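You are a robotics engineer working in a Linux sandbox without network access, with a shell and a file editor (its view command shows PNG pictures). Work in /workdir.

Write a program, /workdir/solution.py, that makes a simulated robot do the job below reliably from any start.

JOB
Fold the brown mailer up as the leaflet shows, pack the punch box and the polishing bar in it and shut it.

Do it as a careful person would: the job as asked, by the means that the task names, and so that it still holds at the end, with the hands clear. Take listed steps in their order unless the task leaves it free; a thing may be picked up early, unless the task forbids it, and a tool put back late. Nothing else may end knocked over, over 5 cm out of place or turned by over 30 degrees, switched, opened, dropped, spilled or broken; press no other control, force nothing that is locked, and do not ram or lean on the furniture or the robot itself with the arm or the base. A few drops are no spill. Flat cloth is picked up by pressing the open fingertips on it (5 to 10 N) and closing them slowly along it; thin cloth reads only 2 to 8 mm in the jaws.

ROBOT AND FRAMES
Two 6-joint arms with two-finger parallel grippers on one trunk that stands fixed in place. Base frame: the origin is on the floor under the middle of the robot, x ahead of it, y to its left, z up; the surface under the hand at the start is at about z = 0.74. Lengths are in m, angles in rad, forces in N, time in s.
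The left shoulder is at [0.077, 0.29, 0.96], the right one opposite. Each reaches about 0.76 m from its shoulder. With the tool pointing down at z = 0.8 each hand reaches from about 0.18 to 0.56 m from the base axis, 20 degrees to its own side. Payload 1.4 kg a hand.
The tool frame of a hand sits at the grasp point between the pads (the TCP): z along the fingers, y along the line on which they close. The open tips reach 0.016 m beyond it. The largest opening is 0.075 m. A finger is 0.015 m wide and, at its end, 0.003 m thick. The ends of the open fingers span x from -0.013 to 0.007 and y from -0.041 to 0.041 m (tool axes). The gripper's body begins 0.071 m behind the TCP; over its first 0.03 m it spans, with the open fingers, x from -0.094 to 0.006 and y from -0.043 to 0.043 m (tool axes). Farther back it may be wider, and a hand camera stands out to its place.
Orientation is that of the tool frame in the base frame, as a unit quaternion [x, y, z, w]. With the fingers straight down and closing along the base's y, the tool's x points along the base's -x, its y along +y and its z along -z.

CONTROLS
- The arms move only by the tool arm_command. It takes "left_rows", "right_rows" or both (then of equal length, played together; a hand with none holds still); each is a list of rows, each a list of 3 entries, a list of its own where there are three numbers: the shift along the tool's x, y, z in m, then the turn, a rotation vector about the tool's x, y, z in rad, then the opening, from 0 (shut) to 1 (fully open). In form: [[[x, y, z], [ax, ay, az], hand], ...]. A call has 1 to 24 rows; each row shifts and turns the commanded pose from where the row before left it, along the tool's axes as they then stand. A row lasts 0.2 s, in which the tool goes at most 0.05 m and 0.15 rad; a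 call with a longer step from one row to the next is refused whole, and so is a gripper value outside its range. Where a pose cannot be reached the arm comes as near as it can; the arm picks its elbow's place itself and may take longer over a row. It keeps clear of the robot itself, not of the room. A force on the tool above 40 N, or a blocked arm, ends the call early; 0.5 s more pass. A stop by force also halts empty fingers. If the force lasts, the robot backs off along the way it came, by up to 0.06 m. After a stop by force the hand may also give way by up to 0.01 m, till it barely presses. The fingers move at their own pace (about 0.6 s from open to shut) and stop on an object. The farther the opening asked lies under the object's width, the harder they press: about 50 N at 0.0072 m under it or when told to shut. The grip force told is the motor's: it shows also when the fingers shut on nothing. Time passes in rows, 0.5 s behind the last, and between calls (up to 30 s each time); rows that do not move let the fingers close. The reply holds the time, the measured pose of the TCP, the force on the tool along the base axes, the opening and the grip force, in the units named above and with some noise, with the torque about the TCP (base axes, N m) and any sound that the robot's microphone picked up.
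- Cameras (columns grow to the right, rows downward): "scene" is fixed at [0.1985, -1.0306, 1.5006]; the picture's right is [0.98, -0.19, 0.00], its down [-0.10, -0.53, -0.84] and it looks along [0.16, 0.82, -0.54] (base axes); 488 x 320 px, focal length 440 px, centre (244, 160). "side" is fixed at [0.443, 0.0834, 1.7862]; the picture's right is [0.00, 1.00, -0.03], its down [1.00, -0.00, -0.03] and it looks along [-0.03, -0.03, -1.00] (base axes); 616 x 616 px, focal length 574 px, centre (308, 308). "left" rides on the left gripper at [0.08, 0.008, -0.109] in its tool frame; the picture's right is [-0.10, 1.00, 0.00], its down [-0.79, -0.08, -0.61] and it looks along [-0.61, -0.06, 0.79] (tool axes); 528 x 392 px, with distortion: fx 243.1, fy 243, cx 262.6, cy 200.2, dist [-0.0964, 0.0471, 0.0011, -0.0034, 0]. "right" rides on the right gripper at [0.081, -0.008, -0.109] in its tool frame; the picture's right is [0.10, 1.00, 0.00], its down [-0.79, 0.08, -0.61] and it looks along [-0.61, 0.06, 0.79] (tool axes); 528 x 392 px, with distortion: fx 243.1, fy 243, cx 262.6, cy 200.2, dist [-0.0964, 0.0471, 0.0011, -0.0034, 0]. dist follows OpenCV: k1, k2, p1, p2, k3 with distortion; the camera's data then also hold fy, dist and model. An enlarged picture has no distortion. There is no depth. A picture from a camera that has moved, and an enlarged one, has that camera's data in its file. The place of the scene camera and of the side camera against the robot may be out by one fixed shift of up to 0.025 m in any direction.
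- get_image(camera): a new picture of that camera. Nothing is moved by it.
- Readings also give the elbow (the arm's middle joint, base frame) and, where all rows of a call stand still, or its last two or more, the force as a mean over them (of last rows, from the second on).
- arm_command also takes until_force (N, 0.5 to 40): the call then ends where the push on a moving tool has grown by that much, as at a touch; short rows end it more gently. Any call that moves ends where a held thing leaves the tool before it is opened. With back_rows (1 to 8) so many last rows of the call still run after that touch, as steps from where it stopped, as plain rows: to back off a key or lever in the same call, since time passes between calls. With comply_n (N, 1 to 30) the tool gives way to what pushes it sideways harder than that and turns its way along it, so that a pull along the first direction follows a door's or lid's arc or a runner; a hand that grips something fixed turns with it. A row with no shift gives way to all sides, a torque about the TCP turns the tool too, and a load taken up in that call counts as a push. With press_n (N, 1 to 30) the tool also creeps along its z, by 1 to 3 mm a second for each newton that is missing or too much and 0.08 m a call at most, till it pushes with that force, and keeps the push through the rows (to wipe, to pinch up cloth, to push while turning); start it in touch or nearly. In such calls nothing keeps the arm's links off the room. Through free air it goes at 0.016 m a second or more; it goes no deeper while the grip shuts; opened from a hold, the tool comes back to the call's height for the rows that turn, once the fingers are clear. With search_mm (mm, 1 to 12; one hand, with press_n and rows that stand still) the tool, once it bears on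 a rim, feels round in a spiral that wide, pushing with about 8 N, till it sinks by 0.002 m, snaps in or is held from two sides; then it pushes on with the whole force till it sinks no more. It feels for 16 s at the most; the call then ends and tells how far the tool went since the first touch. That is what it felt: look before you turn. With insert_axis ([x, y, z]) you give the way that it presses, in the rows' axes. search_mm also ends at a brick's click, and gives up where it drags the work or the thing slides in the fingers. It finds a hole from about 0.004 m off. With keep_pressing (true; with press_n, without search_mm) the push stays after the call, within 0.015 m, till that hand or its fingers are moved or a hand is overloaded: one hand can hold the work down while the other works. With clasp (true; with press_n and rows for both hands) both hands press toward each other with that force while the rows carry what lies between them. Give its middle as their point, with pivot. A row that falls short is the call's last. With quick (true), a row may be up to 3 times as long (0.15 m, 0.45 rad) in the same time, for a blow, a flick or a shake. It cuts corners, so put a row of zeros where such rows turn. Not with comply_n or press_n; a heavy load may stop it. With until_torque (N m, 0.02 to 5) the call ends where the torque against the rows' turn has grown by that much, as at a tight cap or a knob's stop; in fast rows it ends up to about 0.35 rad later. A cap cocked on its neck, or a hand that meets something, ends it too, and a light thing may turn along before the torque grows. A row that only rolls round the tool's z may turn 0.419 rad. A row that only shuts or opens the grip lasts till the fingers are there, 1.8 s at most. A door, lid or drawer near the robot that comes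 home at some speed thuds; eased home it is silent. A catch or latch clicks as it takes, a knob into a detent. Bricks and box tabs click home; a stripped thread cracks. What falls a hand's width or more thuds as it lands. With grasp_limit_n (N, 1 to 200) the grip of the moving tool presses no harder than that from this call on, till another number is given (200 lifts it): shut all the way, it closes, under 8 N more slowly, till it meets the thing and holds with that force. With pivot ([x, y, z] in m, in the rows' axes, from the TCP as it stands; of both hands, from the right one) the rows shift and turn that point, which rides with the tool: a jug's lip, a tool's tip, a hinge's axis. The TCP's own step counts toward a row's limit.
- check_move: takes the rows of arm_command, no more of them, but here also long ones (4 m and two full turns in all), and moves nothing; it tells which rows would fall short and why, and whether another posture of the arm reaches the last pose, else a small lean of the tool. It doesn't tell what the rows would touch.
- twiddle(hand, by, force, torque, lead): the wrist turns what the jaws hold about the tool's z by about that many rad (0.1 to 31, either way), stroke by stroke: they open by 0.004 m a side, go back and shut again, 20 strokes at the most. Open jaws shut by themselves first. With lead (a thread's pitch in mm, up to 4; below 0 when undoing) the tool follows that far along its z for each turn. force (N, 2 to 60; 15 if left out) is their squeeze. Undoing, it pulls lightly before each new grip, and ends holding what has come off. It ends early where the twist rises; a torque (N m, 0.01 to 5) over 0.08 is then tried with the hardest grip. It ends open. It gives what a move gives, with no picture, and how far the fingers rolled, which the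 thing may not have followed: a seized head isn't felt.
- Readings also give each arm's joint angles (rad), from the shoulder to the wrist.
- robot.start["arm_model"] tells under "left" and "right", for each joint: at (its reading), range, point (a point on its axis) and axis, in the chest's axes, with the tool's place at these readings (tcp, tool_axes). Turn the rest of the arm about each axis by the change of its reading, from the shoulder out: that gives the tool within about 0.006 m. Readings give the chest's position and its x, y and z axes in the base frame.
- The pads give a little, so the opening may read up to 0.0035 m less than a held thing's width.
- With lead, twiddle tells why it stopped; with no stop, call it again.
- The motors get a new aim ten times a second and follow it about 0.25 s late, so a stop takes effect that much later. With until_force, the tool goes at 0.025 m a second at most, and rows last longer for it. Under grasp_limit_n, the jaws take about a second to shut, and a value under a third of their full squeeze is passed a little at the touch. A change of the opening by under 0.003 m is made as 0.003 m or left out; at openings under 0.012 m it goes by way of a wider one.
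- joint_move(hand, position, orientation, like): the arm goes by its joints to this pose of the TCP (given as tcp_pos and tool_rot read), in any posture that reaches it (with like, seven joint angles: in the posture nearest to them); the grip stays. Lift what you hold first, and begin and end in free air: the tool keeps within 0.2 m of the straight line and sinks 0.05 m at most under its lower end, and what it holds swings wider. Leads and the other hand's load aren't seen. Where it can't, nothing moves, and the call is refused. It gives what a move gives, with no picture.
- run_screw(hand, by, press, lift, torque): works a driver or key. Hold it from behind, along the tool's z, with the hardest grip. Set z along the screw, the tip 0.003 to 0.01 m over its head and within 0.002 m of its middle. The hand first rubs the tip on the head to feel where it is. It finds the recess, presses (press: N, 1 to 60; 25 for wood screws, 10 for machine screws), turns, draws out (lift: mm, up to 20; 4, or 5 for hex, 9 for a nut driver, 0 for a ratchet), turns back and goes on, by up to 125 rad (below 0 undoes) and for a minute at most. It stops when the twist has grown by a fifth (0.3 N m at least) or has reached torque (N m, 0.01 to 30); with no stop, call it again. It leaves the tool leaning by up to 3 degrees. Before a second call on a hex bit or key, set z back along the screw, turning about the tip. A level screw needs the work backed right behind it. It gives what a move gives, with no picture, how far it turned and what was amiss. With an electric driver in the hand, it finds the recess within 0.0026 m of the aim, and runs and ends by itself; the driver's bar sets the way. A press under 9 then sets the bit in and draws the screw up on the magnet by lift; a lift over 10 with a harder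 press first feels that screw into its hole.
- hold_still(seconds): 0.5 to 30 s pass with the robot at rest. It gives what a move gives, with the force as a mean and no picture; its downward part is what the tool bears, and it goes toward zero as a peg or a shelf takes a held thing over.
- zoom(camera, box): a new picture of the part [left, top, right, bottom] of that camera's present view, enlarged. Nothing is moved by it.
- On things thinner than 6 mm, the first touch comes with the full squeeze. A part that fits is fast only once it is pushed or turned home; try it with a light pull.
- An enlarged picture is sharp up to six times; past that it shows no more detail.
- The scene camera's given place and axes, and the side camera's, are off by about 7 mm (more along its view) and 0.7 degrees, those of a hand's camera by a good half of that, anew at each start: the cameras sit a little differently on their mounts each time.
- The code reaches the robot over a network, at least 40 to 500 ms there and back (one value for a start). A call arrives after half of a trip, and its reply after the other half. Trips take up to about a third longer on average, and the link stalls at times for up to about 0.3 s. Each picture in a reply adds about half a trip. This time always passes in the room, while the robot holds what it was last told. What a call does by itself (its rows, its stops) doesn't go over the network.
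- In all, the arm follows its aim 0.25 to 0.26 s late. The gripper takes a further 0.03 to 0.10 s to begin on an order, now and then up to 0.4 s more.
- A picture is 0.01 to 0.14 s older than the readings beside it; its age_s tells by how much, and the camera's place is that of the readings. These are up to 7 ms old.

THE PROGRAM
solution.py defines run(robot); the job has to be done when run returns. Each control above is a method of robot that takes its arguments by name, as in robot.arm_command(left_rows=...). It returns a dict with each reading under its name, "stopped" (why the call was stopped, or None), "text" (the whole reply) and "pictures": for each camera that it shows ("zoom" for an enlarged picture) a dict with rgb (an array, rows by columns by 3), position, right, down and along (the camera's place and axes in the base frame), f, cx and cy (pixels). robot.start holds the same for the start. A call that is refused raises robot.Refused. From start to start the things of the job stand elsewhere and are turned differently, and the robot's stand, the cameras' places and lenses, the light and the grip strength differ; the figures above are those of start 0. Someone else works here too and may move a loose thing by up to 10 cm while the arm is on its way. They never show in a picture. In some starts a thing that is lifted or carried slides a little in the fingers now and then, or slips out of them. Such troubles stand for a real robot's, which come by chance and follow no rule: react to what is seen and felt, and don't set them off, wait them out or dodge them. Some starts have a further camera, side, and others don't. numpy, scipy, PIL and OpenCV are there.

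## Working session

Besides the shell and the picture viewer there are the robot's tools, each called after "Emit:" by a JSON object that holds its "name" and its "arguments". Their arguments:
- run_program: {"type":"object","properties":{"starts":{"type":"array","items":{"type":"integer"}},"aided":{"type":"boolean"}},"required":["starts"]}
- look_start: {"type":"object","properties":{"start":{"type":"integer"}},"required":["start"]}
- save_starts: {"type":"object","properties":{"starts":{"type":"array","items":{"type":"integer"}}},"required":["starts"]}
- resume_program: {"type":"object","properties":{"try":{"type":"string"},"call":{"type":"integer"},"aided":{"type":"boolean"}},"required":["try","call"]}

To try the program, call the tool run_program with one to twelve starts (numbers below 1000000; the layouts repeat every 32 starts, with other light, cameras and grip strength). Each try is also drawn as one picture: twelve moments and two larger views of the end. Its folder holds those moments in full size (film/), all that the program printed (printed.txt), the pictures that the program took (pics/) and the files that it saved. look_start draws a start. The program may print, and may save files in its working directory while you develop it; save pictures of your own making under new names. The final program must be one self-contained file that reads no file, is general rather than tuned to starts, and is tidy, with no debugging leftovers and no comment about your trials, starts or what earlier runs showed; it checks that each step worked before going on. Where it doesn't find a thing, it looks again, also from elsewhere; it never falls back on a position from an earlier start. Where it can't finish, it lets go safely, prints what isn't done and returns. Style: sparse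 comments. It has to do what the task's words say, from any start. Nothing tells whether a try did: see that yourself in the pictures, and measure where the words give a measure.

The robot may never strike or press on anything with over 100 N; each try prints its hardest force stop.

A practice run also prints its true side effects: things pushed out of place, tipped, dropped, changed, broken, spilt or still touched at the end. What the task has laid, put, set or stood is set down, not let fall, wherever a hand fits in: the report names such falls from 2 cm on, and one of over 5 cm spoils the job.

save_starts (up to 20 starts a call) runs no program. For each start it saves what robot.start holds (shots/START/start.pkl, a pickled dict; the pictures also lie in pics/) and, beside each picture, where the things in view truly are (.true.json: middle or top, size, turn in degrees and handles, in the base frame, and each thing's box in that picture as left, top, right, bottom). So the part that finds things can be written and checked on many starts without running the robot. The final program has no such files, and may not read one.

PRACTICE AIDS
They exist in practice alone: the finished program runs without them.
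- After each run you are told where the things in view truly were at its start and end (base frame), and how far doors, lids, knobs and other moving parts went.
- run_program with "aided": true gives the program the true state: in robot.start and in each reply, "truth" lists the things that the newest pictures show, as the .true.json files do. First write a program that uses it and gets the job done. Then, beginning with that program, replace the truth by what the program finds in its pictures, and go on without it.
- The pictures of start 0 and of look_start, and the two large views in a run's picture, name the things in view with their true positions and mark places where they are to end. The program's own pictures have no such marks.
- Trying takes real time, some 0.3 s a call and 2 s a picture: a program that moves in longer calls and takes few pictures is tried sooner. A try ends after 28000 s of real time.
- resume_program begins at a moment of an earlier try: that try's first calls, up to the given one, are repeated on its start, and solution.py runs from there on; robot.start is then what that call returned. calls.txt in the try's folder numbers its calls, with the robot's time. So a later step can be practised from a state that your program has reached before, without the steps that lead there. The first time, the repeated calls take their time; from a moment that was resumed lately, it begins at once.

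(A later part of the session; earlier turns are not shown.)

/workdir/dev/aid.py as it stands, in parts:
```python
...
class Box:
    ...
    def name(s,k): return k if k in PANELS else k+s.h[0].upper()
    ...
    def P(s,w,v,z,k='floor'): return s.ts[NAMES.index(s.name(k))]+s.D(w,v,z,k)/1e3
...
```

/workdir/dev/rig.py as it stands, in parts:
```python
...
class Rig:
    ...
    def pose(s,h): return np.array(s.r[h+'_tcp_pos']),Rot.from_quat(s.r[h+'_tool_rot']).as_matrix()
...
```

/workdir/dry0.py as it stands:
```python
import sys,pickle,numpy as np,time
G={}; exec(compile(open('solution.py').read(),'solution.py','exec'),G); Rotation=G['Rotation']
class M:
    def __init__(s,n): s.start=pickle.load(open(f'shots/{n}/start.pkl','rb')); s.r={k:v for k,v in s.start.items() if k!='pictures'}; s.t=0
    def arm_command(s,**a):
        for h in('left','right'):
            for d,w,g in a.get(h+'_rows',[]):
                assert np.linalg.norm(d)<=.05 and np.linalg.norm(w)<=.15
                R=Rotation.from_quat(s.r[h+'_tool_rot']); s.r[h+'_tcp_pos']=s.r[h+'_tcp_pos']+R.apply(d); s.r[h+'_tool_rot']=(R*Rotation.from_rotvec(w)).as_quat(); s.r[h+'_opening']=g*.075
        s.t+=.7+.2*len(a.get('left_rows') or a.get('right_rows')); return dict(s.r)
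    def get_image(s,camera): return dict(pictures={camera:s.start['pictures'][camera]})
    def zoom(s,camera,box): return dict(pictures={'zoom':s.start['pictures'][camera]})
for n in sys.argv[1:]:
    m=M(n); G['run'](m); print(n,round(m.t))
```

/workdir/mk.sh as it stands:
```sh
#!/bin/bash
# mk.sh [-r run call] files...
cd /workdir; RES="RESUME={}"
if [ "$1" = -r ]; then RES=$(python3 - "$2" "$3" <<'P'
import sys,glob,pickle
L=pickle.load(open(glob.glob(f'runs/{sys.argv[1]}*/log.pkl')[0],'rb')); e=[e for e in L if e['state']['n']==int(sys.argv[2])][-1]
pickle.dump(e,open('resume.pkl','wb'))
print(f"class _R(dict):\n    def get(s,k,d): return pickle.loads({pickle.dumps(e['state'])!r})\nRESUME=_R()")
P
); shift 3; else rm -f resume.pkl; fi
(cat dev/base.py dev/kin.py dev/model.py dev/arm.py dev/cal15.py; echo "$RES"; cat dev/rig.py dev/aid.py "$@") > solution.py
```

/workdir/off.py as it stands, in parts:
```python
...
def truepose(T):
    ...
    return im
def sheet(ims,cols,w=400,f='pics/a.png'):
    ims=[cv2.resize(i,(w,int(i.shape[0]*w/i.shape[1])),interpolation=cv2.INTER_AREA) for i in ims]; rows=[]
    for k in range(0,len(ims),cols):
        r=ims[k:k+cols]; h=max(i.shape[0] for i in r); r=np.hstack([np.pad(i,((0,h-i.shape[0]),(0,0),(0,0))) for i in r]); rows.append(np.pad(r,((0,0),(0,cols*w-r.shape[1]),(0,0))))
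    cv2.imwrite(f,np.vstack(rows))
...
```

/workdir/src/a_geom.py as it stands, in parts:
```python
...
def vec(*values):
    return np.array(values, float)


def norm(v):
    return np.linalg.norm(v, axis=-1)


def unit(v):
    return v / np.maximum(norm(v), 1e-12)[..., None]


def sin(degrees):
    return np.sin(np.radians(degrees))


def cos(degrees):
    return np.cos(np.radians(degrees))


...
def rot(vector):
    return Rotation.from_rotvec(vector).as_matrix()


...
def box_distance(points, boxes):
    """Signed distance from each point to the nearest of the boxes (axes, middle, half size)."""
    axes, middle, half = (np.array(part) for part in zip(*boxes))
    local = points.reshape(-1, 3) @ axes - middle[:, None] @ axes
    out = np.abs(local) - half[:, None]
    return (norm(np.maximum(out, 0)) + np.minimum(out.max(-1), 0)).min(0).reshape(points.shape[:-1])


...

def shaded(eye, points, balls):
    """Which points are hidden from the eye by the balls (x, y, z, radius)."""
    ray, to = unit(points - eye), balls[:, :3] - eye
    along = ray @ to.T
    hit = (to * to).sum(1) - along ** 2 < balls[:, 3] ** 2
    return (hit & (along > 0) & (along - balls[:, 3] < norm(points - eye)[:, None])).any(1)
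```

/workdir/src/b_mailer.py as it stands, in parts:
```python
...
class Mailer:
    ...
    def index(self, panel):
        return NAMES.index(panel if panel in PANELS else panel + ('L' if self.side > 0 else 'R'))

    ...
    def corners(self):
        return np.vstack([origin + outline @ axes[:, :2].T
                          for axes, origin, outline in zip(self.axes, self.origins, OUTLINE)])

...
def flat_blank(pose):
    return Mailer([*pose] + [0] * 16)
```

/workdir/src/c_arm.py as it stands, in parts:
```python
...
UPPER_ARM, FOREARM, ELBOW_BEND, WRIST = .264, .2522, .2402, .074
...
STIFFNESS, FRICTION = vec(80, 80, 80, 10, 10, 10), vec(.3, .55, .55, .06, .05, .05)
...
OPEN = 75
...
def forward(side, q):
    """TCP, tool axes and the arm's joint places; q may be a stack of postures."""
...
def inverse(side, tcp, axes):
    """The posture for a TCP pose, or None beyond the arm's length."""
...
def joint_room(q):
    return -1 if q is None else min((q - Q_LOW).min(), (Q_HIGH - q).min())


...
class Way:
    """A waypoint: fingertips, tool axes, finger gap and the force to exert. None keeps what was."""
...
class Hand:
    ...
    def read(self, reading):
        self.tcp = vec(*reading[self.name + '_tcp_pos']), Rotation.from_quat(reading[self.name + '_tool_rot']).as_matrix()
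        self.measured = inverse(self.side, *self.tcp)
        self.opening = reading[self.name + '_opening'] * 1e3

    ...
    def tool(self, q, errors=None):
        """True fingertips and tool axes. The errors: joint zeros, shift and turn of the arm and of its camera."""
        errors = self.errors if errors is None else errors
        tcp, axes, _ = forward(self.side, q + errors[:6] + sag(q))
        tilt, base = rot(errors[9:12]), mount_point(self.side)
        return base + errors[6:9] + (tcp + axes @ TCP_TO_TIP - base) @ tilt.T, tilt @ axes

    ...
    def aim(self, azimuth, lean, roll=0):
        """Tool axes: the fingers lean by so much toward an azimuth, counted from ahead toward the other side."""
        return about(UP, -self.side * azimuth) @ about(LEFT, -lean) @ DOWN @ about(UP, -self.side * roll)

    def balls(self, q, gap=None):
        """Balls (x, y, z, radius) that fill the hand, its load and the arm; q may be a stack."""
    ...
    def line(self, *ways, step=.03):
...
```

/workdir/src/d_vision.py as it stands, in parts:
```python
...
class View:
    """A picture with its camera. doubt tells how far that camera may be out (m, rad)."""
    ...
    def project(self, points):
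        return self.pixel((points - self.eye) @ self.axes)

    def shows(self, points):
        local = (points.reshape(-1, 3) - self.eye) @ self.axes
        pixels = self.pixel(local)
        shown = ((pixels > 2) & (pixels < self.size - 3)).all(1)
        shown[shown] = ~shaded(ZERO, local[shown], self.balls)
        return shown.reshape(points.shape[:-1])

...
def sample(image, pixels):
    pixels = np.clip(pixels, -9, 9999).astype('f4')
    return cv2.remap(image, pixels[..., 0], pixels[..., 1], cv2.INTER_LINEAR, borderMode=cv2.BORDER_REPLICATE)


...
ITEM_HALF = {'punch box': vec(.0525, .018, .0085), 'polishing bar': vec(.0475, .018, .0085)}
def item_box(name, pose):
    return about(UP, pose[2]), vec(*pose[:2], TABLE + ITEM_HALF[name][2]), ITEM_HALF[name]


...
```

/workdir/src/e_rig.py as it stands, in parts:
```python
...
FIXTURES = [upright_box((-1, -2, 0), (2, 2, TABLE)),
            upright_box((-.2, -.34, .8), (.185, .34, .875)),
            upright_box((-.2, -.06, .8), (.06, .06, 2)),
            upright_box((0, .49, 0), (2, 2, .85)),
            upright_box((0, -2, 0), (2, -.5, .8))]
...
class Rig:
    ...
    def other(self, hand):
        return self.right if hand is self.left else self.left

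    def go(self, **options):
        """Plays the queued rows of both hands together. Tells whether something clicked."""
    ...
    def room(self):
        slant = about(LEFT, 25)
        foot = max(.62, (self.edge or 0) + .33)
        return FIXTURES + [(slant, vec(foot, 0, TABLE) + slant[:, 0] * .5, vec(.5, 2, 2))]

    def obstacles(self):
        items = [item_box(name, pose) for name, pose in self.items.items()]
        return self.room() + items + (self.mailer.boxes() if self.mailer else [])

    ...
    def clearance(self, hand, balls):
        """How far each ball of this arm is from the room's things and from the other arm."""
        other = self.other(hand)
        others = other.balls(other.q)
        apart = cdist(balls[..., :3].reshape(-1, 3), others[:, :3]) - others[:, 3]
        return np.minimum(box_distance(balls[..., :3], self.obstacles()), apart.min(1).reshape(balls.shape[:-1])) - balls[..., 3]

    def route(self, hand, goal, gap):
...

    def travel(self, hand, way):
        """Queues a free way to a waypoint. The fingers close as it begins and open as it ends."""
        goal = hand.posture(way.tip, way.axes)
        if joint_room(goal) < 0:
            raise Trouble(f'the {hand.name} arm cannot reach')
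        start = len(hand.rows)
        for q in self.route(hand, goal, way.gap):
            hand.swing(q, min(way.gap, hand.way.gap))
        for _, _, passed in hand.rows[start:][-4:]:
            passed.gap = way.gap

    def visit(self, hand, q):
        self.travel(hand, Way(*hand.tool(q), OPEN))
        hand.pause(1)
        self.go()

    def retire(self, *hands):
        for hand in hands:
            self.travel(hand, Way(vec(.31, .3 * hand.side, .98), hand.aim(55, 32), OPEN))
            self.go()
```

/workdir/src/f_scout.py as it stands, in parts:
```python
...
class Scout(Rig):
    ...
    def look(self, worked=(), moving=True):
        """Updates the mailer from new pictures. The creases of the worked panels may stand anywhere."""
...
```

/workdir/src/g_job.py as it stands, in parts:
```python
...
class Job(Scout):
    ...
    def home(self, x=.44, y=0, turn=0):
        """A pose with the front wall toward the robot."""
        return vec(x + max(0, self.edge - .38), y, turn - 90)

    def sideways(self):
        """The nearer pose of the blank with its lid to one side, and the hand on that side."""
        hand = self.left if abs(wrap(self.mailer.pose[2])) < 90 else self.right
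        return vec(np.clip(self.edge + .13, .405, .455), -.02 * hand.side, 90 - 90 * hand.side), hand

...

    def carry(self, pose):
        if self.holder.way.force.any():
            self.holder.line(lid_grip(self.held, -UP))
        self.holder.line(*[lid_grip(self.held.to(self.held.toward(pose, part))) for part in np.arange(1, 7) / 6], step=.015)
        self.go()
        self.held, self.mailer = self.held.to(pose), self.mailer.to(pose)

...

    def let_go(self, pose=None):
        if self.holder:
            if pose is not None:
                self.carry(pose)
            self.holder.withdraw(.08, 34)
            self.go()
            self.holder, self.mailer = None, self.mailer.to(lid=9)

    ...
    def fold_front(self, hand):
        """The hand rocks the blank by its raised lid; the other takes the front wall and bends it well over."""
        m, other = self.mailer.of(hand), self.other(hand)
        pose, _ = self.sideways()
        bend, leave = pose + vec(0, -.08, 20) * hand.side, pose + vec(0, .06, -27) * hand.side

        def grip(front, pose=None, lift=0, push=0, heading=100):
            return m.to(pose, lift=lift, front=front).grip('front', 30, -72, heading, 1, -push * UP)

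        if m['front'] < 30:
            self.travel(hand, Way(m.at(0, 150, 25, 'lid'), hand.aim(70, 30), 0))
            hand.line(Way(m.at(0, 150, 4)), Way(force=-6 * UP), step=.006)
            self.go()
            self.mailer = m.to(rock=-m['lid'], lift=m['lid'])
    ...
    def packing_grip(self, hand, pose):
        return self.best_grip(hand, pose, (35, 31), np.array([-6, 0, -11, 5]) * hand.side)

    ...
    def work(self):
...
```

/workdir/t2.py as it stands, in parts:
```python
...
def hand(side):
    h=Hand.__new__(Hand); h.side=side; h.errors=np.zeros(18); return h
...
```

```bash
        other.line(*[grip(80, m.to(bend).toward(leave, k), push=1) for k in np.arange(1, 10) / 9], step=.02)
        self.go()
        other.withdraw(.06, 22)
        self.go()
        self.mailer = m.to(leave, front=80)

    def fold_back(self, hand):
        """The hand takes the tuck flap and swings the back wall over, then turns the front toward the robot."""
        m, other = self.mailer.of(hand), self.other(hand)
        self.press(other, m.of(other).at(130, 0, 0), other.aim(90, 55, 60), -11 * UP)

        def grip(back, lid, force=ZERO, pose=None):
            return m.to(pose, back=back, lid=lid, tuck=0).grip('tuck', -10, 215, -140, -1, force)

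        way = Way(m.at(-10, 215, 0, 'tuck'), grip(max(30, m['back'] + m['lid']), 0).axes)
        self.pinch(hand, way, 45, m.dir(.03, .052, 0, 'tuck'))
        steps = zip((18, 25, 35, 45, 55, 65, 75, 85, 95, 105, 115, 122), (14, 16, 18, 18, 18, 18, 16, 16, 14, 14, 12, 12))
        hand.line(*[grip(back, lid, m.to(back=back).dir(0, 0, 1.8, 'back')) for back, lid in steps if back > m['back']])
        hand.line(Way(force=m.dir(0, -1, -3.5)))
        self.go()
        self.mailer = m.to(back=115, lid=12)
        other.withdraw(.05)
        self.retire(other)
        hand.line(*[grip(back, lid, m.dir(0, -.5, -4.5)) for back, lid in ((128, 10), (134, 8), (140, 6), (144, 4))])
        self.wait(7)
        hand.line(*[grip(back, 12, UP * (82 - back) / 16) for back in (130, 115, 100, 90, 84)])
        self.go()
        hand.line(*[grip(84, 12, pose=m.toward(self.home(), k)) for k in np.arange(1, 10) / 9], step=.015)
        self.go()
        hand.withdraw(.06, 30)
        self.go()
        self.mailer = m.to(self.home(), back=77, lid=17)

    # Ears and side walls

    def fold_ears(self, hand, ears):
        """The other hand steadies the front wall while this one pushes the ears on its side well over."""
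        other = self.other(hand)
        steady = self.mailer.of(other)

        def grip(front, push, pose=None):
            return steady.to(pose, front=front).grip('front', 38, -80, 122, 1, -push * UP)

        way = grip(steady['front'], 0)
        self.pinch(other, way, 30, -.05 * way.axes[:, 2])
        off = steady.toward(self.home(), 1) - steady.pose
        pose = self.home() if norm(off[:2]) > .015 or abs(off[2]) > 6 else steady.pose
        other.line(*[grip(85, 1, steady.toward(pose, k)) for k in np.linspace(0, 1, 5)], grip(85, 7, pose), step=.015)
        self.go()
        self.mailer = steady.to(pose, front=85)
        if pose is not steady.pose:
            self.holder = other
            self.look()
            self.holder = None
        for ear in ears:
            self.fold_ear(hand, ear)
        other.line(grip(steady['front'], 1, pose))
        other.withdraw(.07, 22)
        hand.shift(UP * .05)
        self.go()

    def fold_ear(self, hand, ear):
        m, front = self.mailer.of(hand), ear == 'front_ear'

        def contact(angle, push=0):
            bent = m.to(**{ear: angle})
            normal = bent.dir(0, 0, -1, ear)
            axes = hand.aim(np.interp(angle, (0, 90, 150), (65, 60, 72) if front else (80, 60, 58)), 52,
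                            np.interp(angle, (90, 140), (90, 102)))
            height = -66 if front else np.interp(angle, (90, 146), (63, 56))
            point = bent.at(np.interp(angle, (60, 140), (109, 105)), height, -1.5, ear)
            return Way(point - tip_corner(axes, normal), axes, 0, -push * normal)

        start = m[ear] - 22
        self.enter(hand, contact(start), 0, m.dir(.04, 0, .012))
        for angles in ((-5, 8, 20, 35), (50, 65, 80, 95), (110, 125, 137, 146)):
            hand.line(*[contact(angle, np.interp(angle - m[ear], (0, 17), (0, 2.7))) for angle in angles if angle > start], step=.008)
            self.go()
        self.wait(4)
        hand.line(*[contact(angle, np.interp(angle, (85, 150), (0, 2.7))) for angle in (135, 120, 105, 90, 75)], step=.015)
        hand.shift(m.dir(.045, 0, .03))
        self.go()
        self.mailer = m.to(**{ear: 90})

    def fold_side(self, hand):
        other, bare = self.other(hand), self.holder is not self.other(hand)
        self.hold_lid(other, self.home(turn=4 * other.side))
        if bare:
            self.look()
        m = self.mailer.of(hand)
        if m['outer'] + m['top'] + m['inner'] < 230:
            self.roll(hand, m)
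        else:
            self.upright()
            self.travel(hand, Way(m.at(63, 0, 80), across_wall(m, 0, 36), 40))
        self.seat(hand, m)
        self.mailer = self.mailer.of(hand).to(outer=90, top=85, inner=95)
        self.lock(hand, m)

    def roll(self, hand, m):
        """Gets a finger under the side's three panels, raises them and rolls them over the ears."""
        def contact(angles, v, lean, tilt, gap, push, reach=38):
            bent = m.to(**dict(zip(('outer', 'top', 'inner'), angles)))
            return jaw_on(bent.at(144.2 + reach, v, -1.5, 'inner'), bent.dir(0, 0, -1, 'inner'), across_wall(m, lean, tilt),
                          m.dir(-cos(lean), 0, sin(lean)), gap, push)

        self.holder.line(*[lid_grip(self.held.to(rock=rock)) for rock in (0, 8, 16)])
        self.go()
        self.mailer = m.to(rock=14)
        self.enter(hand, Way(m.at(190, 24, 6), across_wall(m, 55, 0)), 0, m.dir(.035, 0, 0))
        self.go()
        hand.line(contact((12, 1, 1), 22, 55, 0, 0, 1, 44), step=.008)
        self.holder.line(*[lid_grip(self.held.to(rock=rock)) for rock in (8, 0)])
        self.go()
        self.mailer = m
        self.upright()
        hand.line(*[contact((outer, 5, 4), v, lean, tilt, 0, 1.7) for outer, v, lean, tilt in (
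            (25, 18, 55, 4), (40, 13, 55, 10), (55, 9, 52, 16), (70, 4, 48, 21), (88, 0, 45, 25))], step=.015)
        self.go()
        hand.line(*[contact((90, 8, 6), 0, lean, 27, gap, 2) for lean, gap in zip((44, 43, 42, 41, 40, 40), range(10, 70, 10))])
        self.go()
        for steps in (((92, 25, 10, 40, 29, 62), (92, 45, 12, 38, 32, 64), (92, 65, 14, 35, 35, 66), (92, 80, 16, 32, 38, 66)),
                      ((91, 88, 22, 24, 39, 56), (91, 90, 35, 16, 39, 47), (91, 90, 48, 10, 39, 38))):
            hand.line(*[contact(step[:3], 0, *step[3:], 3.5, 36) for step in steps], step=.012)
            self.squeeze()

    def seat(self, hand, m):
        """Squeezes inner and outer wall together, low down, and pulls the inner wall's tab toward its slot."""
        def astride(width, height, push=0, gap=None):
            return Way(m.at(79.5 - width / 2, 0, height), across_wall(m, 0, 36), gap, push * m.dir(0, .28, -1))

        hand.line(astride(33, 29, 2, 33), astride(25, 25, 1, 25), Way())
        self.squeeze()
        for height in (22, 18, 15):
            hand.line(astride(20, height + 1, gap=0), astride(12, height))
            hand.pause(6)
            self.squeeze(grasp_limit_n=32)
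            narrow = hand.opening < 11
            hand.line(astride(10, 22, gap=20), Way(), Way(), astride(10, 17), Way())
            self.squeeze(grasp_limit_n=200)
            if narrow:
                break
        hand.pause(5, gap=8.3)
        self.squeeze()
        hand.line(astride(10, 14, 24), Way(), Way(), Way(force=ZERO))
        clicked = self.squeeze()
        hand.pause(2, gap=30)
        hand.withdraw(.07)
        self.go()
        return clicked

    def lock(self, hand, m):
        axes = across_wall(m, 0, 34)
        tip = m.at(72, -6, 61) - tip_corner(axes, UP)
        self.travel(hand, Way(tip + UP * .03, axes, 0))
        hand.line(Way(tip + UP * .012))
        hand.line(Way(tip), Way(force=m.dir(0, 6, -25)), Way(), step=.006)
        hand.shift(UP * .04)
        return self.go()

    # The items

    def best_grip(self, hand, pose, leans, tilts):
        """Ease and (flip, lean, tilt) of the best way to take an item that lies at this pose."""
        def worth(option):
            way = item_grip(pose, *option)
            ease = self.ease(hand, way, way.shifted(UP * .07), way.shifted(-.07 * way.axes[:, 2]))
            return ease if ease < 0 else min(ease, .2) + .3 - .008 * abs(option[2] - tilts[0]) - .002 * abs(option[1] - leans[0])

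        option = max(itertools.product((0, 180), leans, tilts), key=worth)
        return worth(option), option

    def packing_grip(self, hand, pose):
        return self.best_grip(hand, pose, (35, 31), np.array([-6, 0, -11, 5]) * hand.side)

    def pick(self, hand, name, choose):
        """Looks at an item from just over it, takes it and lifts it. Returns the grip taken."""
        for _ in range(4):
            pose = self.items[name]
            ease, option = choose(hand, pose)
            if ease < 0:
                raise Trouble(f'the {name} is out of reach')
            way = item_grip(pose, *option)
            self.travel(hand, Way(way.tip - .07 * way.axes[:, 2], way.axes, OPEN))
            hand.pause(2)
            self.go()
            seen, score = find_item(self.picture(hand.name), name, pose[:2], (.03, .03))
            if score > .45 and abs(wrap(seen[2] - pose[2], 180)) < 10:
                break
            self.retire(hand)
            self.locate(name)
        else:
            raise Trouble(f'the {name} does not stay in view')
        way = item_grip((*seen[:2], pose[2] + wrap(seen[2] - pose[2], 180)), *option)
        hand.line(Way(way.tip - .03 * way.axes[:, 2], way.axes, 56), way, step=.012)
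        hand.pause(5, gap=0)
        self.go(grasp_limit_n=30)
        if not 30 < hand.opening < 43:
            raise Trouble(f'the {hand.name} hand missed the {name}')
        axes, middle, half = item_box(name, seen)
        places = (middle + np.linspace(-1, 1, 5)[:, None] * axes[:, 0] * (half[0] - .012) - way.tip) @ way.axes + TCP_TO_TIP
        hand.load = np.c_[places, np.full(5, .02)]
        del self.items[name]
        hand.shift(UP * .03, step=.015)
        self.go()
        return option

    def set_down(self, hand, way):
        hand.line(way, Way(force=-3 * UP), Way(), step=.005)
        self.go()
        if hand.opening < 12:
            raise Trouble('an item slipped out of the fingers')
        hand.pause(3, gap=44, force=ZERO)
        hand.load = hand.load[:0]
        self.go(grasp_limit_n=200)

    def pack(self, hand, name, level):
        other = self.other(hand)
        self.hold_lid(other, self.home(.42, .04 * other.side, -19 * other.side))
        self.upright()
        self.look()
        self.pick(hand, name, self.packing_grip)
        m = self.mailer.of(hand)

        def over(v, height, tilt):
            axes = about(UP, m.pose[2] + 90 + 3 * hand.side) @ about(LEFT, -tilt) @ hand.aim(90, 35)
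            return Way(m.at(-3.5, v, height + 8.5), axes)

        way_in = [over(-60, 110, 14), over(-10, 85, 14), over(3, 55, 12), over(5, level + 14, 8)]
        self.travel(hand, replace(way_in[0], gap=0).shifted(m.dir(.13, -.02, .02)))
        hand.line(way_in[0])
        hand.line(*way_in[1:], step=.013)
        self.set_down(hand, over(5, level, 6.5))
        hand.line(*way_in[::-1], step=.015)
        self.go()

    # Wings, tuck flap and lid

    def fold_wing(self, hand):
        """Pushes the wing on the hand's side round, then squeezes it against the lid."""
        m = self.mailer.of(hand)
        axes = axes_of(m.dir(cos(72), -sin(72), 0, 'lid'), m.dir(-sin(72), -cos(72), 0, 'lid'))

        def contact(angle, gap=None, push=0):
            bent = m.to(wing=angle)
            return jaw_on(bent.at(98, np.interp(angle, (100, 150), (158, 150)), -1.5, 'wing'), bent.dir(0, 0, -1, 'wing'), axes,
                          m.dir(0, 0, 1, 'lid'), np.interp(angle, (30, 90), (0, 44)) if gap is None else gap, push)

        start = m['wing'] - 22
        self.enter(hand, contact(start), contact(start).gap, m.dir(.04, 0, -.012))
        push = self.sweep(hand, m, 'wing', contact, start, 105, .031, 3.3, 6)
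        hand.line(contact(118, 39, push * .7), contact(130, 33, push * .3), contact(142, 26), contact(152, 20), contact(163, 14), step=.01)
        self.braced(hand)
        self.wait(3)
        hand.line(contact(140, 30), contact(120, 40), contact(100, 46), contact(75, 46), step=.015)
        hand.shift(m.dir(.06, 0, .01))
        self.go()
        self.mailer = m.to(wing=91)

    def pinch_tuck(self, hand, v):
        way = self.mailer.of(hand).grip('tuck', 18, v, -135, -1)
        self.pinch(hand, way, 30, -.06 * way.axes[:, 2])

    def fold_tuck(self, hand):
        """Bends the tuck flap in a pinch, then pushes it farther with the upper finger."""
        m = self.mailer.of(hand)
        self.pinch_tuck(hand, 230)
        hand.line(*[m.to(tuck=tuck).grip('tuck', 18, 230, -135, -1) for tuck in np.linspace(m['tuck'], 72, 6)], step=.012)
        self.go()
        axes, normal = hand.way.axes, m.to(tuck=72).dir(0, 0, 1, 'tuck')

        def contact(angle, gap=32, push=0):
            bent = m.to(tuck=angle)
            return Way(bent.at(20, 236, -1.5, 'tuck') + normal * gap / 2e3, axes, gap, bent.dir(0, 0, push, 'tuck'))

        hand.line(contact(72, 16, 1.5), contact(70, 32, 2), Way(), step=.006)
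        self.braced(hand)
        self.sweep(hand, m, 'tuck', contact, 70, 124, .036, 6.2, 9)
        self.wait(2)
        hand.line(contact(105, 32, 2), contact(85, 32, 1), contact(60, 32), step=.012)
        self.braced(hand)
        hand.withdraw(.05)
        self.go()
        self.mailer = m.to(tuck=73)

    def fold_last_wing(self, hand):
        """With a bent wing the lid offers no hold, so the other hand holds the tuck flap."""
        other = self.other(hand)
        self.pinch_tuck(other, 220)
        other.line(Way(force=-7 * UP))
        self.go()
        mailer = self.mailer
        self.let_go()
        self.mailer = mailer
        self.fold_wing(hand)
        other.withdraw(.05, 34)
        self.go()
        self.mailer = self.mailer.to(lid=8)

    def shut(self, hand):
        """The hand squeezes the tuck flap in and carries the lid down; the other presses it home."""
        m, other = self.mailer.of(hand), self.other(hand)
        lid, tuck = m['lid'], m['tuck']
        self.retire(other)
        start = vee(m, lid, tuck, lid - 25, (0, 0), 62, lid_reach=39)
        self.enter(hand, start, 62, m.dir(.025, 0, .025))
        hand.line(vee(m, lid + 6, tuck + 12, lid - 23, (1.2, 0), 58, lid_reach=38),
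                  vee(m, lid + 12, 95, lid - 21, (2, 0), 52, lid_reach=37), step=.006)
        self.go()
        hand.line(vee(m, lid + 14, 104, lid - 19, (2.3, 0), reach=36), vee(m, lid + 15, 112, lid - 17, (2.3, 0), reach=35),
                  vee(m, lid + 17, 119, lid - 13, (2.3, 0), reach=34), Way(), step=.006)
        self.go()
        for angle, tilt, force in ((40, 12, (2.8, .4)), (48, 20, (2.8, .3)), (56, 26, (2.8, .2)), (62, 28, (3, .2)), (68, 28, (3.5, .2))):
            hand.line(vee(m, angle, 119, tilt, force), step=.006)
        self.go()
        self.mailer = m = m.of(other).to(lid=70, tuck=115)
        axes = other.aim(80, 42)

        def on_lid(angle, push=0):
            return Way(m.to(lid=angle).at(42, 178, -1.5, 'lid') - tip_corner(axes, UP), axes, 0, -push * UP)

        self.travel(other, on_lid(60).shifted(m.dir(.05, 0, .05)))
        other.line(on_lid(62).shifted(UP * .01))
        other.line(on_lid(70), on_lid(72, 2.5), step=.006)
        self.go()
        hand.withdraw(.08, 46)
        self.go()
        other.line(on_lid(82, 4), on_lid(91, 5), on_lid(91, 9), step=.006)
        self.wait(20)
        other.shift(UP * .06)
        self.go()
        self.mailer = m.to(lid=91, tuck=90)

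    # The whole

    def recover(self):
        """Takes both hands off whatever they touch."""
        self.holder = None
        for hand in self.hands:
            hand.cancel()
            gripping = hand.opening > hand.way.gap + 1
            hand.line(Way(gap=min(OPEN, hand.opening + 22) if gripping else None, force=ZERO))
            hand.pause(2)
            for way in (-.05 * hand.way.axes[:, 2], UP * .04):
                if self.ease(hand, hand.way.shifted(way)) > 0:
                    hand.shift(way)
            hand.load = hand.load[:0]
        self.go(grasp_limit_n=200)

    def achieve(self, goal, done, step, *arguments, worked=(), tries=3, moving=True):
        """Repeats a step till a look shows that it has worked."""
        for _ in range(tries):
            if done():
                return
            try:
                step(*arguments)
            except Trouble as trouble:
                print(f'{goal}: {trouble}')
                self.recover()
            self.look(worked, moving)
        if not done():
            raise Trouble(goal)

    def angle(self, hand, panel):
        return self.mailer.of(hand)[panel]

    def panels(self, hand, *panels):
        return [NAMES[self.mailer.of(hand).index(panel)] for panel in panels]

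    def work(self):
        self.survey()
        self.clear_table()
        self.achieve('lay the blank out', self.laid_out, self.drag, tries=10, moving=False)
        self.clear_table()
        self.look()
        _, lid_hand = self.sideways()
        self.achieve('raise the lid', lambda: self.mailer['lid'] > 10, self.crease_lid, lid_hand, worked=['lid'])
        self.achieve('fold the front wall', lambda: self.mailer['front'] > 75, self.fold_front, lid_hand, worked=['front', 'lid'])
        self.achieve('fold the back wall', lambda: self.mailer['back'] > 70, self.fold_back, lid_hand, worked=['back', 'lid'])
        for hand in self.hands:
            def open_ears():
                return [ear for ear in ('front_ear', 'back_ear') if self.angle(hand, ear) < 78]

            self.achieve(f'fold the {hand.name} ears', lambda: not open_ears(), lambda: self.fold_ears(hand, open_ears()),
                         worked=self.panels(hand, 'front_ear', 'back_ear', 'back'))
        for hand in self.right, self.left:
            self.achieve(f'lock the {hand.name} side wall', lambda: self.angle(hand, 'outer') > 85 and self.angle(hand, 'top') > 80,
                         self.fold_side, hand, worked=self.panels(hand, 'outer', 'top', 'inner'))
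        for hand, name, level in (self.left, 'punch box', 0), (self.right, 'polishing bar', 17):
            self.achieve(f'pack the {name}', lambda: name not in self.items, self.pack, hand, name, level)
        self.hold_lid(self.left, self.home(.425, 0, 7))
        self.upright()
        self.look()
        self.achieve('fold the right wing', lambda: self.mailer['wingR'] > 83, self.fold_wing, self.right, worked=['wingR'])
        self.achieve('fold the tuck flap', lambda: self.mailer['tuck'] > 63, self.fold_tuck, self.right, worked=['tuck'])
        self.achieve('fold the left wing', lambda: self.mailer['wingL'] > 83, self.fold_last_wing, self.left, worked=['wingL', 'lid'])
        self.achieve('shut the lid', lambda: self.mailer['lid'] > 87, self.shut, self.left, worked=['lid', 'tuck'])

    def clear_table(self):
        pass


def run(robot):
    job = Job(robot)
    try:
        job.work()
    except Trouble as trouble:
        print('not done:', trouble)
        job.recover()
    job.retire(*job.hands)
E
python3 - <<'E'
f='/workdir/src/c_arm.py'; s=open(f).read()
s=s.replace('''    def cancel(self):''','''    def calibrate(self, errors):
        self.errors = errors
        self.sent = replace(self.way, **dict(zip(('tip', 'axes'), self.tool(self.q)))), self.q, self.slack
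        self.cancel()

    def cancel(self):''')
open(f,'w').write(s)
E
sed -i 's/src\/\[a-e\]/src\/[a-g]/' off.py
```

```text
(no output)
```

```bash
cd /workdir; mkdir -p old/dev; mv dry.py feas.py dry0.py old/ ; mv dev/*.py old/dev/; cp mk.sh old/; cat > dry.py <<'E'
"""Kinematic dry run of src: dry.py start[:edge] ...   (env V=1 verbose)"""
exec(open('off.py').read())
import os,json,io,contextlib,traceback
from scipy.spatial import cKDTree
STIFF0=STIFFNESS.copy()
def shell(x,y,z,d=9):
    g=np.stack(np.meshgrid(*[np.linspace(a,b,max(2,int((b-a)/d)+1)) for a,b in(x,y,z)],indexing='ij'),-1)
    m=np.ones(g.shape[:3],bool); m[1:-1,1:-1,1:-1]=False; return g[m]
FIN=[]
for z in np.arange(16,-59,-4.):
    x0=np.interp(-z,(-16,10,30,45,50),(-4,-27,-44,-69,-90)); t=np.interp(-z,(-16,10,30,48),(3,6,13.5,20))
    for x in np.linspace(x0,7,int((7-x0)/7)+2): FIN+=[(x,0,z),(x,t*(1 if x>-30 else .6),z)]
FIN=np.array(FIN)
RIGID=np.vstack([shell((-94,7),(-42,42),(-101,-60),12),[(-43+30*np.cos(a),30*np.sin(a),z) for a in np.arange(0,6.28,.45) for z in range(-200,-100,14)],shell((0,70),(-10,10),(-128,-116),12),shell((66,106),(-26,26),(-138,-106),12)])
def cloud(side,q,gap):
    p,R,(S,E,J,W,n)=forward(side,q); f=FIN+[0,gap/2,0]; X=np.vstack([f,f*[1,-1,1],RIGID])/1e3
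    k=np.cross(unit(W-J),n); E=E+.057*np.cross(unit(J-E),n)
    return p+X@R.T,X[:,2],np.array([[*(a+(c-a)*t),r] for a,c,r,m in((W+.04*k,W+.088*k,.04,3),(W,J,.032,3),(J,E,.046,12)) for t in np.linspace(0,1,m)])
def apart(a,aa,c,ca):
    ta,tc=cKDTree(a),cKDTree(c)
    return min(ta.query(c,distance_upper_bound=.06)[0].min(),(ta.query(ca[:,:3])[0]-ca[:,3]).min(),(tc.query(aa[:,:3])[0]-aa[:,3]).min(),(np.linalg.norm(aa[:,None,:3]-ca[:,:3],axis=2)-aa[:,3:]-ca[:,3]).min()-.015)
def truth(n):
    T={}
    for f in glob.glob(f'shots/{n}/pics/*.true.json'):
        d=json.load(open(f))
        for t in (d if isinstance(d,list) else d['things']): T[t['name']]=t
    return T
def where(depth=2):
    return '<'.join(f'{f.name}:{f.lineno}' for f in traceback.extract_stack()[::-1] if 'g_job' in f.filename and f.name not in('achieve','work','run','<lambda>'))
class Mock:
    def __init__(s,n,check=True):
        s.start=pickle.load(open(f'shots/{n}/start.pkl','rb')); s.r={k:v for k,v in s.start.items() if k!='pictures'}; s.r['stopped']=None; s.t=s.n=0; s.notes=[]; s.check=check
        s.low={}; s.P={h:(vec(*s.r[h+'_tcp_pos']),Rotation.from_quat(s.r[h+'_tool_rot']).as_matrix()) for h in('left','right')}
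    def arm_command(s,**a):
        bad={}; w=where(); n=len(a.get('left_rows') or a.get('right_rows')); s.n+=1; job=s.job
        def note(k,d,lim):
            if d<lim: bad[k]=min(bad.get(k,9),d)
        for i in range(n):
            for h in job.hands:
                if h.name+'_rows' not in a: continue
                d,t,g=a[h.name+'_rows'][i]; assert np.linalg.norm(d)<=.05 and np.linalg.norm(t)<=.15 and 0<=g<=1
                p,R=s.P[h.name]; s.P[h.name]=p,R=p+R@d,R@rot(t); s.r[h.name+'_tcp_pos']=p; s.r[h.name+'_tool_rot']=Rotation.from_matrix(R).as_quat()
                s.r[h.name+'_opening']=max(g*.075,.036 if len(h.load) or w.startswith('pick') else .002 if w.startswith('pinch') else 0)
            if not s.check: continue
            Q=[inverse(h.side,*s.P[h.name]) for h in job.hands]
            C=[cloud(h.side,q,s.r[h.name+'_opening']*1e3) for h,q in zip(job.hands,Q)]; note('HANDS',apart(C[0][0],C[0][2],C[1][0],C[1][2]),.008)
            for h,q,(X,z,arm) in zip(job.hands,Q,C):
                if h.name+'_rows' not in a: continue
                note(h.name[0]+' joint',min(joint_room(q),q[2]-ELBOW_BEND-.1),.04); note(h.name[0]+' PLATE',box_distance(X,FIXTURES[1:2]).min(),.008); note(h.name[0]+' LEAFLET',box_distance(X,job.room()[-1:]).min(),.0)
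                note(h.name[0]+' table',X[z<-.012,2].min()-.74,.004)
                for k,p in job.items.items():
                    if not w.startswith(('pick','set_down','park')): note(h.name[0]+' ITEM '+k,box_distance(X,[item_box(k,p)]).min(),.01)
                if 'pick' not in w and 'park' not in w: s.low.setdefault(w.split('<')[-1].split(':')[0],[]).append(X[X[:,2]<.77,:2])
        s.t+=.7+.2*n
        if bad: s.notes.append(f'{w}: '+', '.join(f'{k} {v*1e3:.0f}' for k,v in bad.items()))
        return dict(s.r)
    def hold_still(s,seconds): s.t+=seconds; return dict(s.r)
class Dry(Job):
    def survey(s):
        s.retire(*s.hands); s.mailer=flat_blank(truepose(list(s.T.values()))); s.edge=s.EDGE
        s.items={k:vec(*s.T[k]['centre'][:2],s.T[k]['yaw']) for k in ITEM_HALF if s.ITEMS}
    def picture(s,camera,points=None): s.pics+=1
    def follow(s,views,worked):
        s.robot.low.setdefault('mailer',[]).append((c:=s.mailer.corners())[c[:,2]<.77,:2]); return s.mailer
    def recover(s): raise
    def locate(s,name,views=()): pass
def find_item(view,name,*a,**k): return JOB.items[name],1
EDGES={1:.25,3:.4,6:.2,12:.35,20:.25,23:.2,15:.3}
def dry(n,edge=None,check=True,cls=Dry):
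    global JOB
    STIFFNESS[:]=STIFF0*1e5
    m=Mock(n,check); JOB=m.job=j=cls(m); j.T=truth(n); j.EDGE=edge or EDGES.get(n,.3); j.pics=0; j.ITEMS=True; t0=time.time()
    try:
        with contextlib.redirect_stdout(io.StringIO()): j.work()
        m.result='ok'
    except Trouble as e: m.result=f'FAIL {e} '+'<'.join(f'{f.name}:{f.lineno}' for f in traceback.extract_tb(e.__traceback__)[::-1] if 'g_job' in f.filename and f.name not in('achieve','work'))
    print(n,j.EDGE,m.result,m.n,'calls',round(m.t),'s',j.pics,'pics','cpu',round(time.time()-t0))
    for x in m.notes: print('   ',x)
    return m
if __name__=='__main__':
    for a in sys.argv[1:]: dry(int(a.split(':')[0]),float(a.split(':')[1]) if ':' in a else None,'Q' not in os.environ)
E
timeout 550 python3 dry.py 15
```

```text
15 0.3 FAIL the right arm cannot reach let_go:126<hold_lid:97<pack:435 126 calls 386 s 61 pics cpu 8
    press:58<drag:154: HANDS 7
    pinch:67<fold_back:232: l ITEM punch box -7
    pinch:67<fold_back:232: l ITEM punch box -7
    pinch:67<fold_ears:261: HANDS -28
    pinch:67<fold_ears:261: HANDS -10
    fold_ears:265: HANDS -13
    roll:327<fold_side:308: r ITEM polishing bar 4
```

```bash
cd /workdir; cat > ed.py <<'E'
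def sub(f,a,b):
    import glob
    f=glob.glob(f'/workdir/src/{f}*.py')[0] if len(f)==1 else f
    s=open(f).read(); assert s.count(a)==1,(f,a,s.count(a)); open(f,'w').write(s.replace(a,b))
def between(f,a,b,new):
    import glob
    f=glob.glob(f'/workdir/src/{f}*.py')[0] if len(f)==1 else f
    s=open(f).read(); assert s.count(a)==1,(f,a,s.count(a)); i=s.index(a); j=s.index(b,i+1) if b else len(s); open(f,'w').write(s[:i]+new+s[j:])
E
python3 - <<'E'
from ed import *
sub('e','''        start = len(hand.rows)
        for q in self.route''','''        other = self.other(hand)
        if other.way.gap == OPEN and apart(hand.balls(goal, way.gap), other.balls(other.q)).min() < room:
            self.go()
            self.retire(other)
        start = len(hand.rows)
        for q in self.route''')
sub('e','''    def travel(self, hand, way):
        """Queues a free way to a waypoint. The fingers close as it begins and open as it ends."""''','''    def travel(self, hand, way, room=.06):
        """Queues a free way to a waypoint; an idle other hand makes room. The fingers close early and open late."""''')
sub('e',"self.travel(hand, Way(*hand.tool(q), OPEN))","self.travel(hand, Way(*hand.tool(q), OPEN), 0)")
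sub('e',"hand.aim(55, 32), OPEN))","hand.aim(55, 32), OPEN), -1)")
sub('e','''        others = other.balls(other.q)
        apart = cdist(balls[..., :3].reshape(-1, 3), others[:, :3]) - others[:, 3]
        return np.minimum(box_distance(balls[..., :3], self.obstacles()), apart.min(1).reshape(balls.shape[:-1])) - balls[..., 3]
''','''        return np.minimum(box_distance(balls[..., :3], self.obstacles()) - balls[..., 3], apart(balls, other.balls(other.q)))
''')
sub('a','''def shaded(''','''def apart(balls, others):
    """Distance from each ball (x, y, z, radius) to the nearest of the others."""
    gaps = cdist(balls[..., :3].reshape(-1, 3), others[:, :3]) - others[:, 3]
    return gaps.min(1).reshape(balls.shape[:-1]) - balls[..., 3]


def shaded(''')
sub('a','hidden from the eye by the balls (x, y, z, radius).','hidden from the eye by the balls.')
sub('g','''                self.let_go()
                self.look()''','''                self.carry(self.home())
                self.let_go()
                self.look()''')
sub('g','''    def carry(self, pose):
''','''    def carry(self, pose):
        self.retire(self.other(self.holder))
''')
sub('g','''    def let_go(self, pose=None):
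        if self.holder:
            if pose is not None:
                self.carry(pose)
''','''    def let_go(self):
        if self.holder:
''')
E
timeout 550 python3 dry.py 15 3 6
```

```text
Traceback (most recent call last):
  File "/workdir/dry.py", line 81, in <module>
    for a in sys.argv[1:]: dry(int(a.split(':')[0]),float(a.split(':')[1]) if ':' in a else None,'Q' not in os.environ)
                           ~~~^^^^^^^^^^^^^^^^^^^^^^^^^^^^^^^^^^^^^^^^^^^^^^^^^^^^^^^^^^^^^^^^^^^^^^^^^^^^^^^^^^^^^^^^^
  File "/workdir/dry.py", line 74, in dry
    with contextlib.redirect_stdout(io.StringIO()): j.work()
                                                    ~~~~~~^^
  File "src/g_job.py", line 587, in work
    self.survey()
    ~~~~~~~~~~~^^
  File "/workdir/dry.py", line 60, in survey
    s.retire(*s.hands); s.mailer=flat_blank(truepose(list(s.T.values()))); s.edge=s.EDGE
    ~~~~~~~~^^^^^^^^^^
  File "src/e_rig.py", line 171, in retire
    self.travel(hand, Way(vec(.31, .3 * hand.side, .98), hand.aim(55, 32), OPEN), -1)
    ~~~~~~~~~~~^^^^^^^^^^^^^^^^^^^^^^^^^^^^^^^^^^^^^^^^^^^^^^^^^^^^^^^^^^^^^^^^^^^^^^
  File "src/e_rig.py", line 159, in travel
    for q in self.route(hand, goal, way.gap):
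             ~~~~~~~~~~^^^^^^^^^^^^^^^^^^^^^
  File "src/e_rig.py", line 114, in route
    given = self.clearance(hand, ends) - .003
            ~~~~~~~~~~~~~~^^^^^^^^^^^^
  File "src/e_rig.py", line 109, in clearance
    return np.minimum(box_distance(balls[..., :3], self.obstacles()) - balls[..., 3], apart(balls, other.balls(other.q)))
                                                                                      ~~~~~^^^^^^^^^^^^^^^^^^^^^^^^^^^^^
TypeError: apart() missing 2 required positional arguments: 'c' and 'ca'
```

```bash
cd /workdir; sed -i 's/def apart(/def apart2(/; s/,apart(C/,apart2(C/' dry.py; timeout 550 python3 dry.py 15 3 6
```

```text
15 0.3 ok 200 calls 612 s 94 pics cpu 11
    pinch:67<fold_back:232: l ITEM punch box -7
    pinch:67<fold_back:232: l ITEM punch box -7
    roll:327<fold_side:308: r ITEM polishing bar 4
3 0.4 FAIL the left arm cannot reach press:55<fold_back:226 35 calls 114 s 20 pics cpu 2
    crease_lid:179: r ITEM polishing bar 0
    crease_lid:182: r ITEM polishing bar 8
6 0.2 FAIL the punch box is out of reach pick:398<pack:438 123 calls 377 s 56 pics cpu 6
    pinch:67<fold_back:232: r ITEM polishing bar 1
```

```bash
cd /workdir; python3 - <<'E'
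from ed import *
sub('g',"        bend, leave = pose + vec(0, -.08, 20) * hand.side, pose + vec(0, .06, -27) * hand.side\n",
"        bend, leave = pose + vec(0, -.08, 20) * hand.side, vec(min(pose[0], .435), .04 * hand.side, pose[2] - 27 * hand.side)\n")
E
cat > t.py <<'E'
__name__='x'; exec(open('dry.py').read())
class D2(Dry):
    def survey(s):
        Dry.survey(s); s.items={'punch box':vec(.5,.42,-50),'polishing bar':vec(.5,-.42,50)}; s.mailer=flat_blank(s.sideways()[0])
im=np.full((500,1000,3),255,'u1'); px=lambda p:(int(500-p[1]*1000),int(500-(p[0]-.2)*1000))
col=dict(mailer=(0,160,255),crease_lid=(255,0,0),fold_front=(0,180,0),fold_back=(0,0,255),fold_ears=(255,0,255),fold_side=(160,160,0))
for n,e in((15,.2),(15,.4),(3,.3)):
    m=dry(n,e,cls=D2)
    for k,v in m.low.items():
        for p in np.vstack(v): cv2.circle(im,px(p),2,col.get(k,(0,0,0)),-1)
for x in np.arange(.2,.71,.1): cv2.line(im,px((x,-.5)),px((x,.5)),(180,180,180)); cv2.putText(im,f'{x:.1f}',px((x,.49)),0,.5,(0,0,0))
for y in np.arange(-.4,.41,.1): cv2.line(im,px((.2,y)),px((.7,y)),(180,180,180)); cv2.putText(im,f'{y:.1f}',px((.68,y)),0,.5,(0,0,0))
cv2.imwrite('pics/a.png',im)
j=JOB; h=j.left
for y in(.28,.32,.36,.40):
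  for x in(.3,.36,.42,.48,.54,.6):
    print(y,x,''.join('#' if (e:=j.packing_grip(h,(x,y,a))[0])>.4 else '+' if e>0 else '.' for a in range(-90,90,10)),end='  ')
  print()
E
python3 t.py
```

```text
15 0.2 FAIL the punch box is out of reach pick:398<pack:438 117 calls 358 s 48 pics cpu 7
15 0.4 FAIL the punch box is out of reach pick:398<pack:438 113 calls 356 s 48 pics cpu 6
3 0.3 FAIL the punch box is out of reach pick:398<pack:438 115 calls 352 s 48 pics cpu 6
0.28 0.3 ######.........##+  0.28 0.36 #######......#####  0.28 0.42 ##################  0.28 0.48 ##################  0.28 0.54 ##################  0.28 0.6 ##################  
0.32 0.3 +#######.......###  0.32 0.36 #########....#####  0.32 0.42 ##################  0.32 0.48 ##################  0.32 0.54 ##################  0.32 0.6 ##################  
0.36 0.3 #++..####......###  0.36 0.36 ##+..#####...#####  0.36 0.42 ##+..#############  0.36 0.48 ##+..#############  0.36 0.54 ##...#############  0.36 0.6 ##...#############  
0.4 0.3 ##+....####....###  0.4 0.36 ##+....####..#####  0.4 0.42 ##+....###########  0.4 0.48 ##+....###########  0.4 0.54 ##+....###########  0.4 0.6 ##.....###########  
```

View /workdir/pics/a.png

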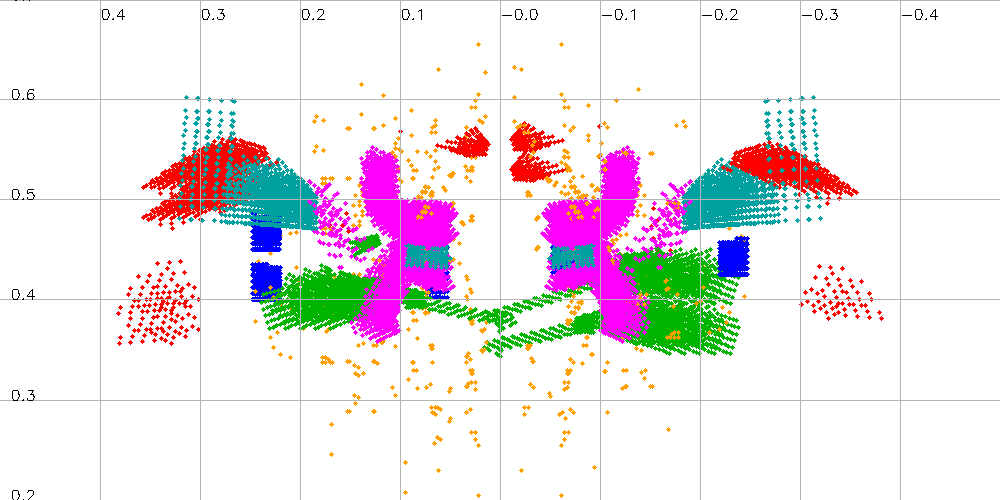

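```bash
cd /workdir; cat > t.py <<'E'
exec(open('off.py').read())
ims=[]
x,y=np.meshgrid(np.arange(.8,.12,-.004),np.arange(.6,-.6,-.004),indexing='ij'); P=np.stack([x,y,x*0+.74],-1)
for n in range(32):
    st=pickle.load(open(f'shots/{n}/start.pkl','rb')); v=View(st['pictures']['side']); im=(sample(v.rgb,v.project(P))*v.shows(P)[...,None])[...,::-1].astype('u1').copy()
    for s in(1,-1): cv2.rectangle(im,(int((.6-s*.35)/.004),int((.8-.65)/.004)),(int((.6-s*.39)/.004),int((.8-.55)/.004)),(0,0,255))
    cv2.putText(im,str(n),(2,14),0,.5,(0,255,255),1); ims.append(im)
sheet(ims,6,300)
E
python3 t.py
```

```text
(no output)
```

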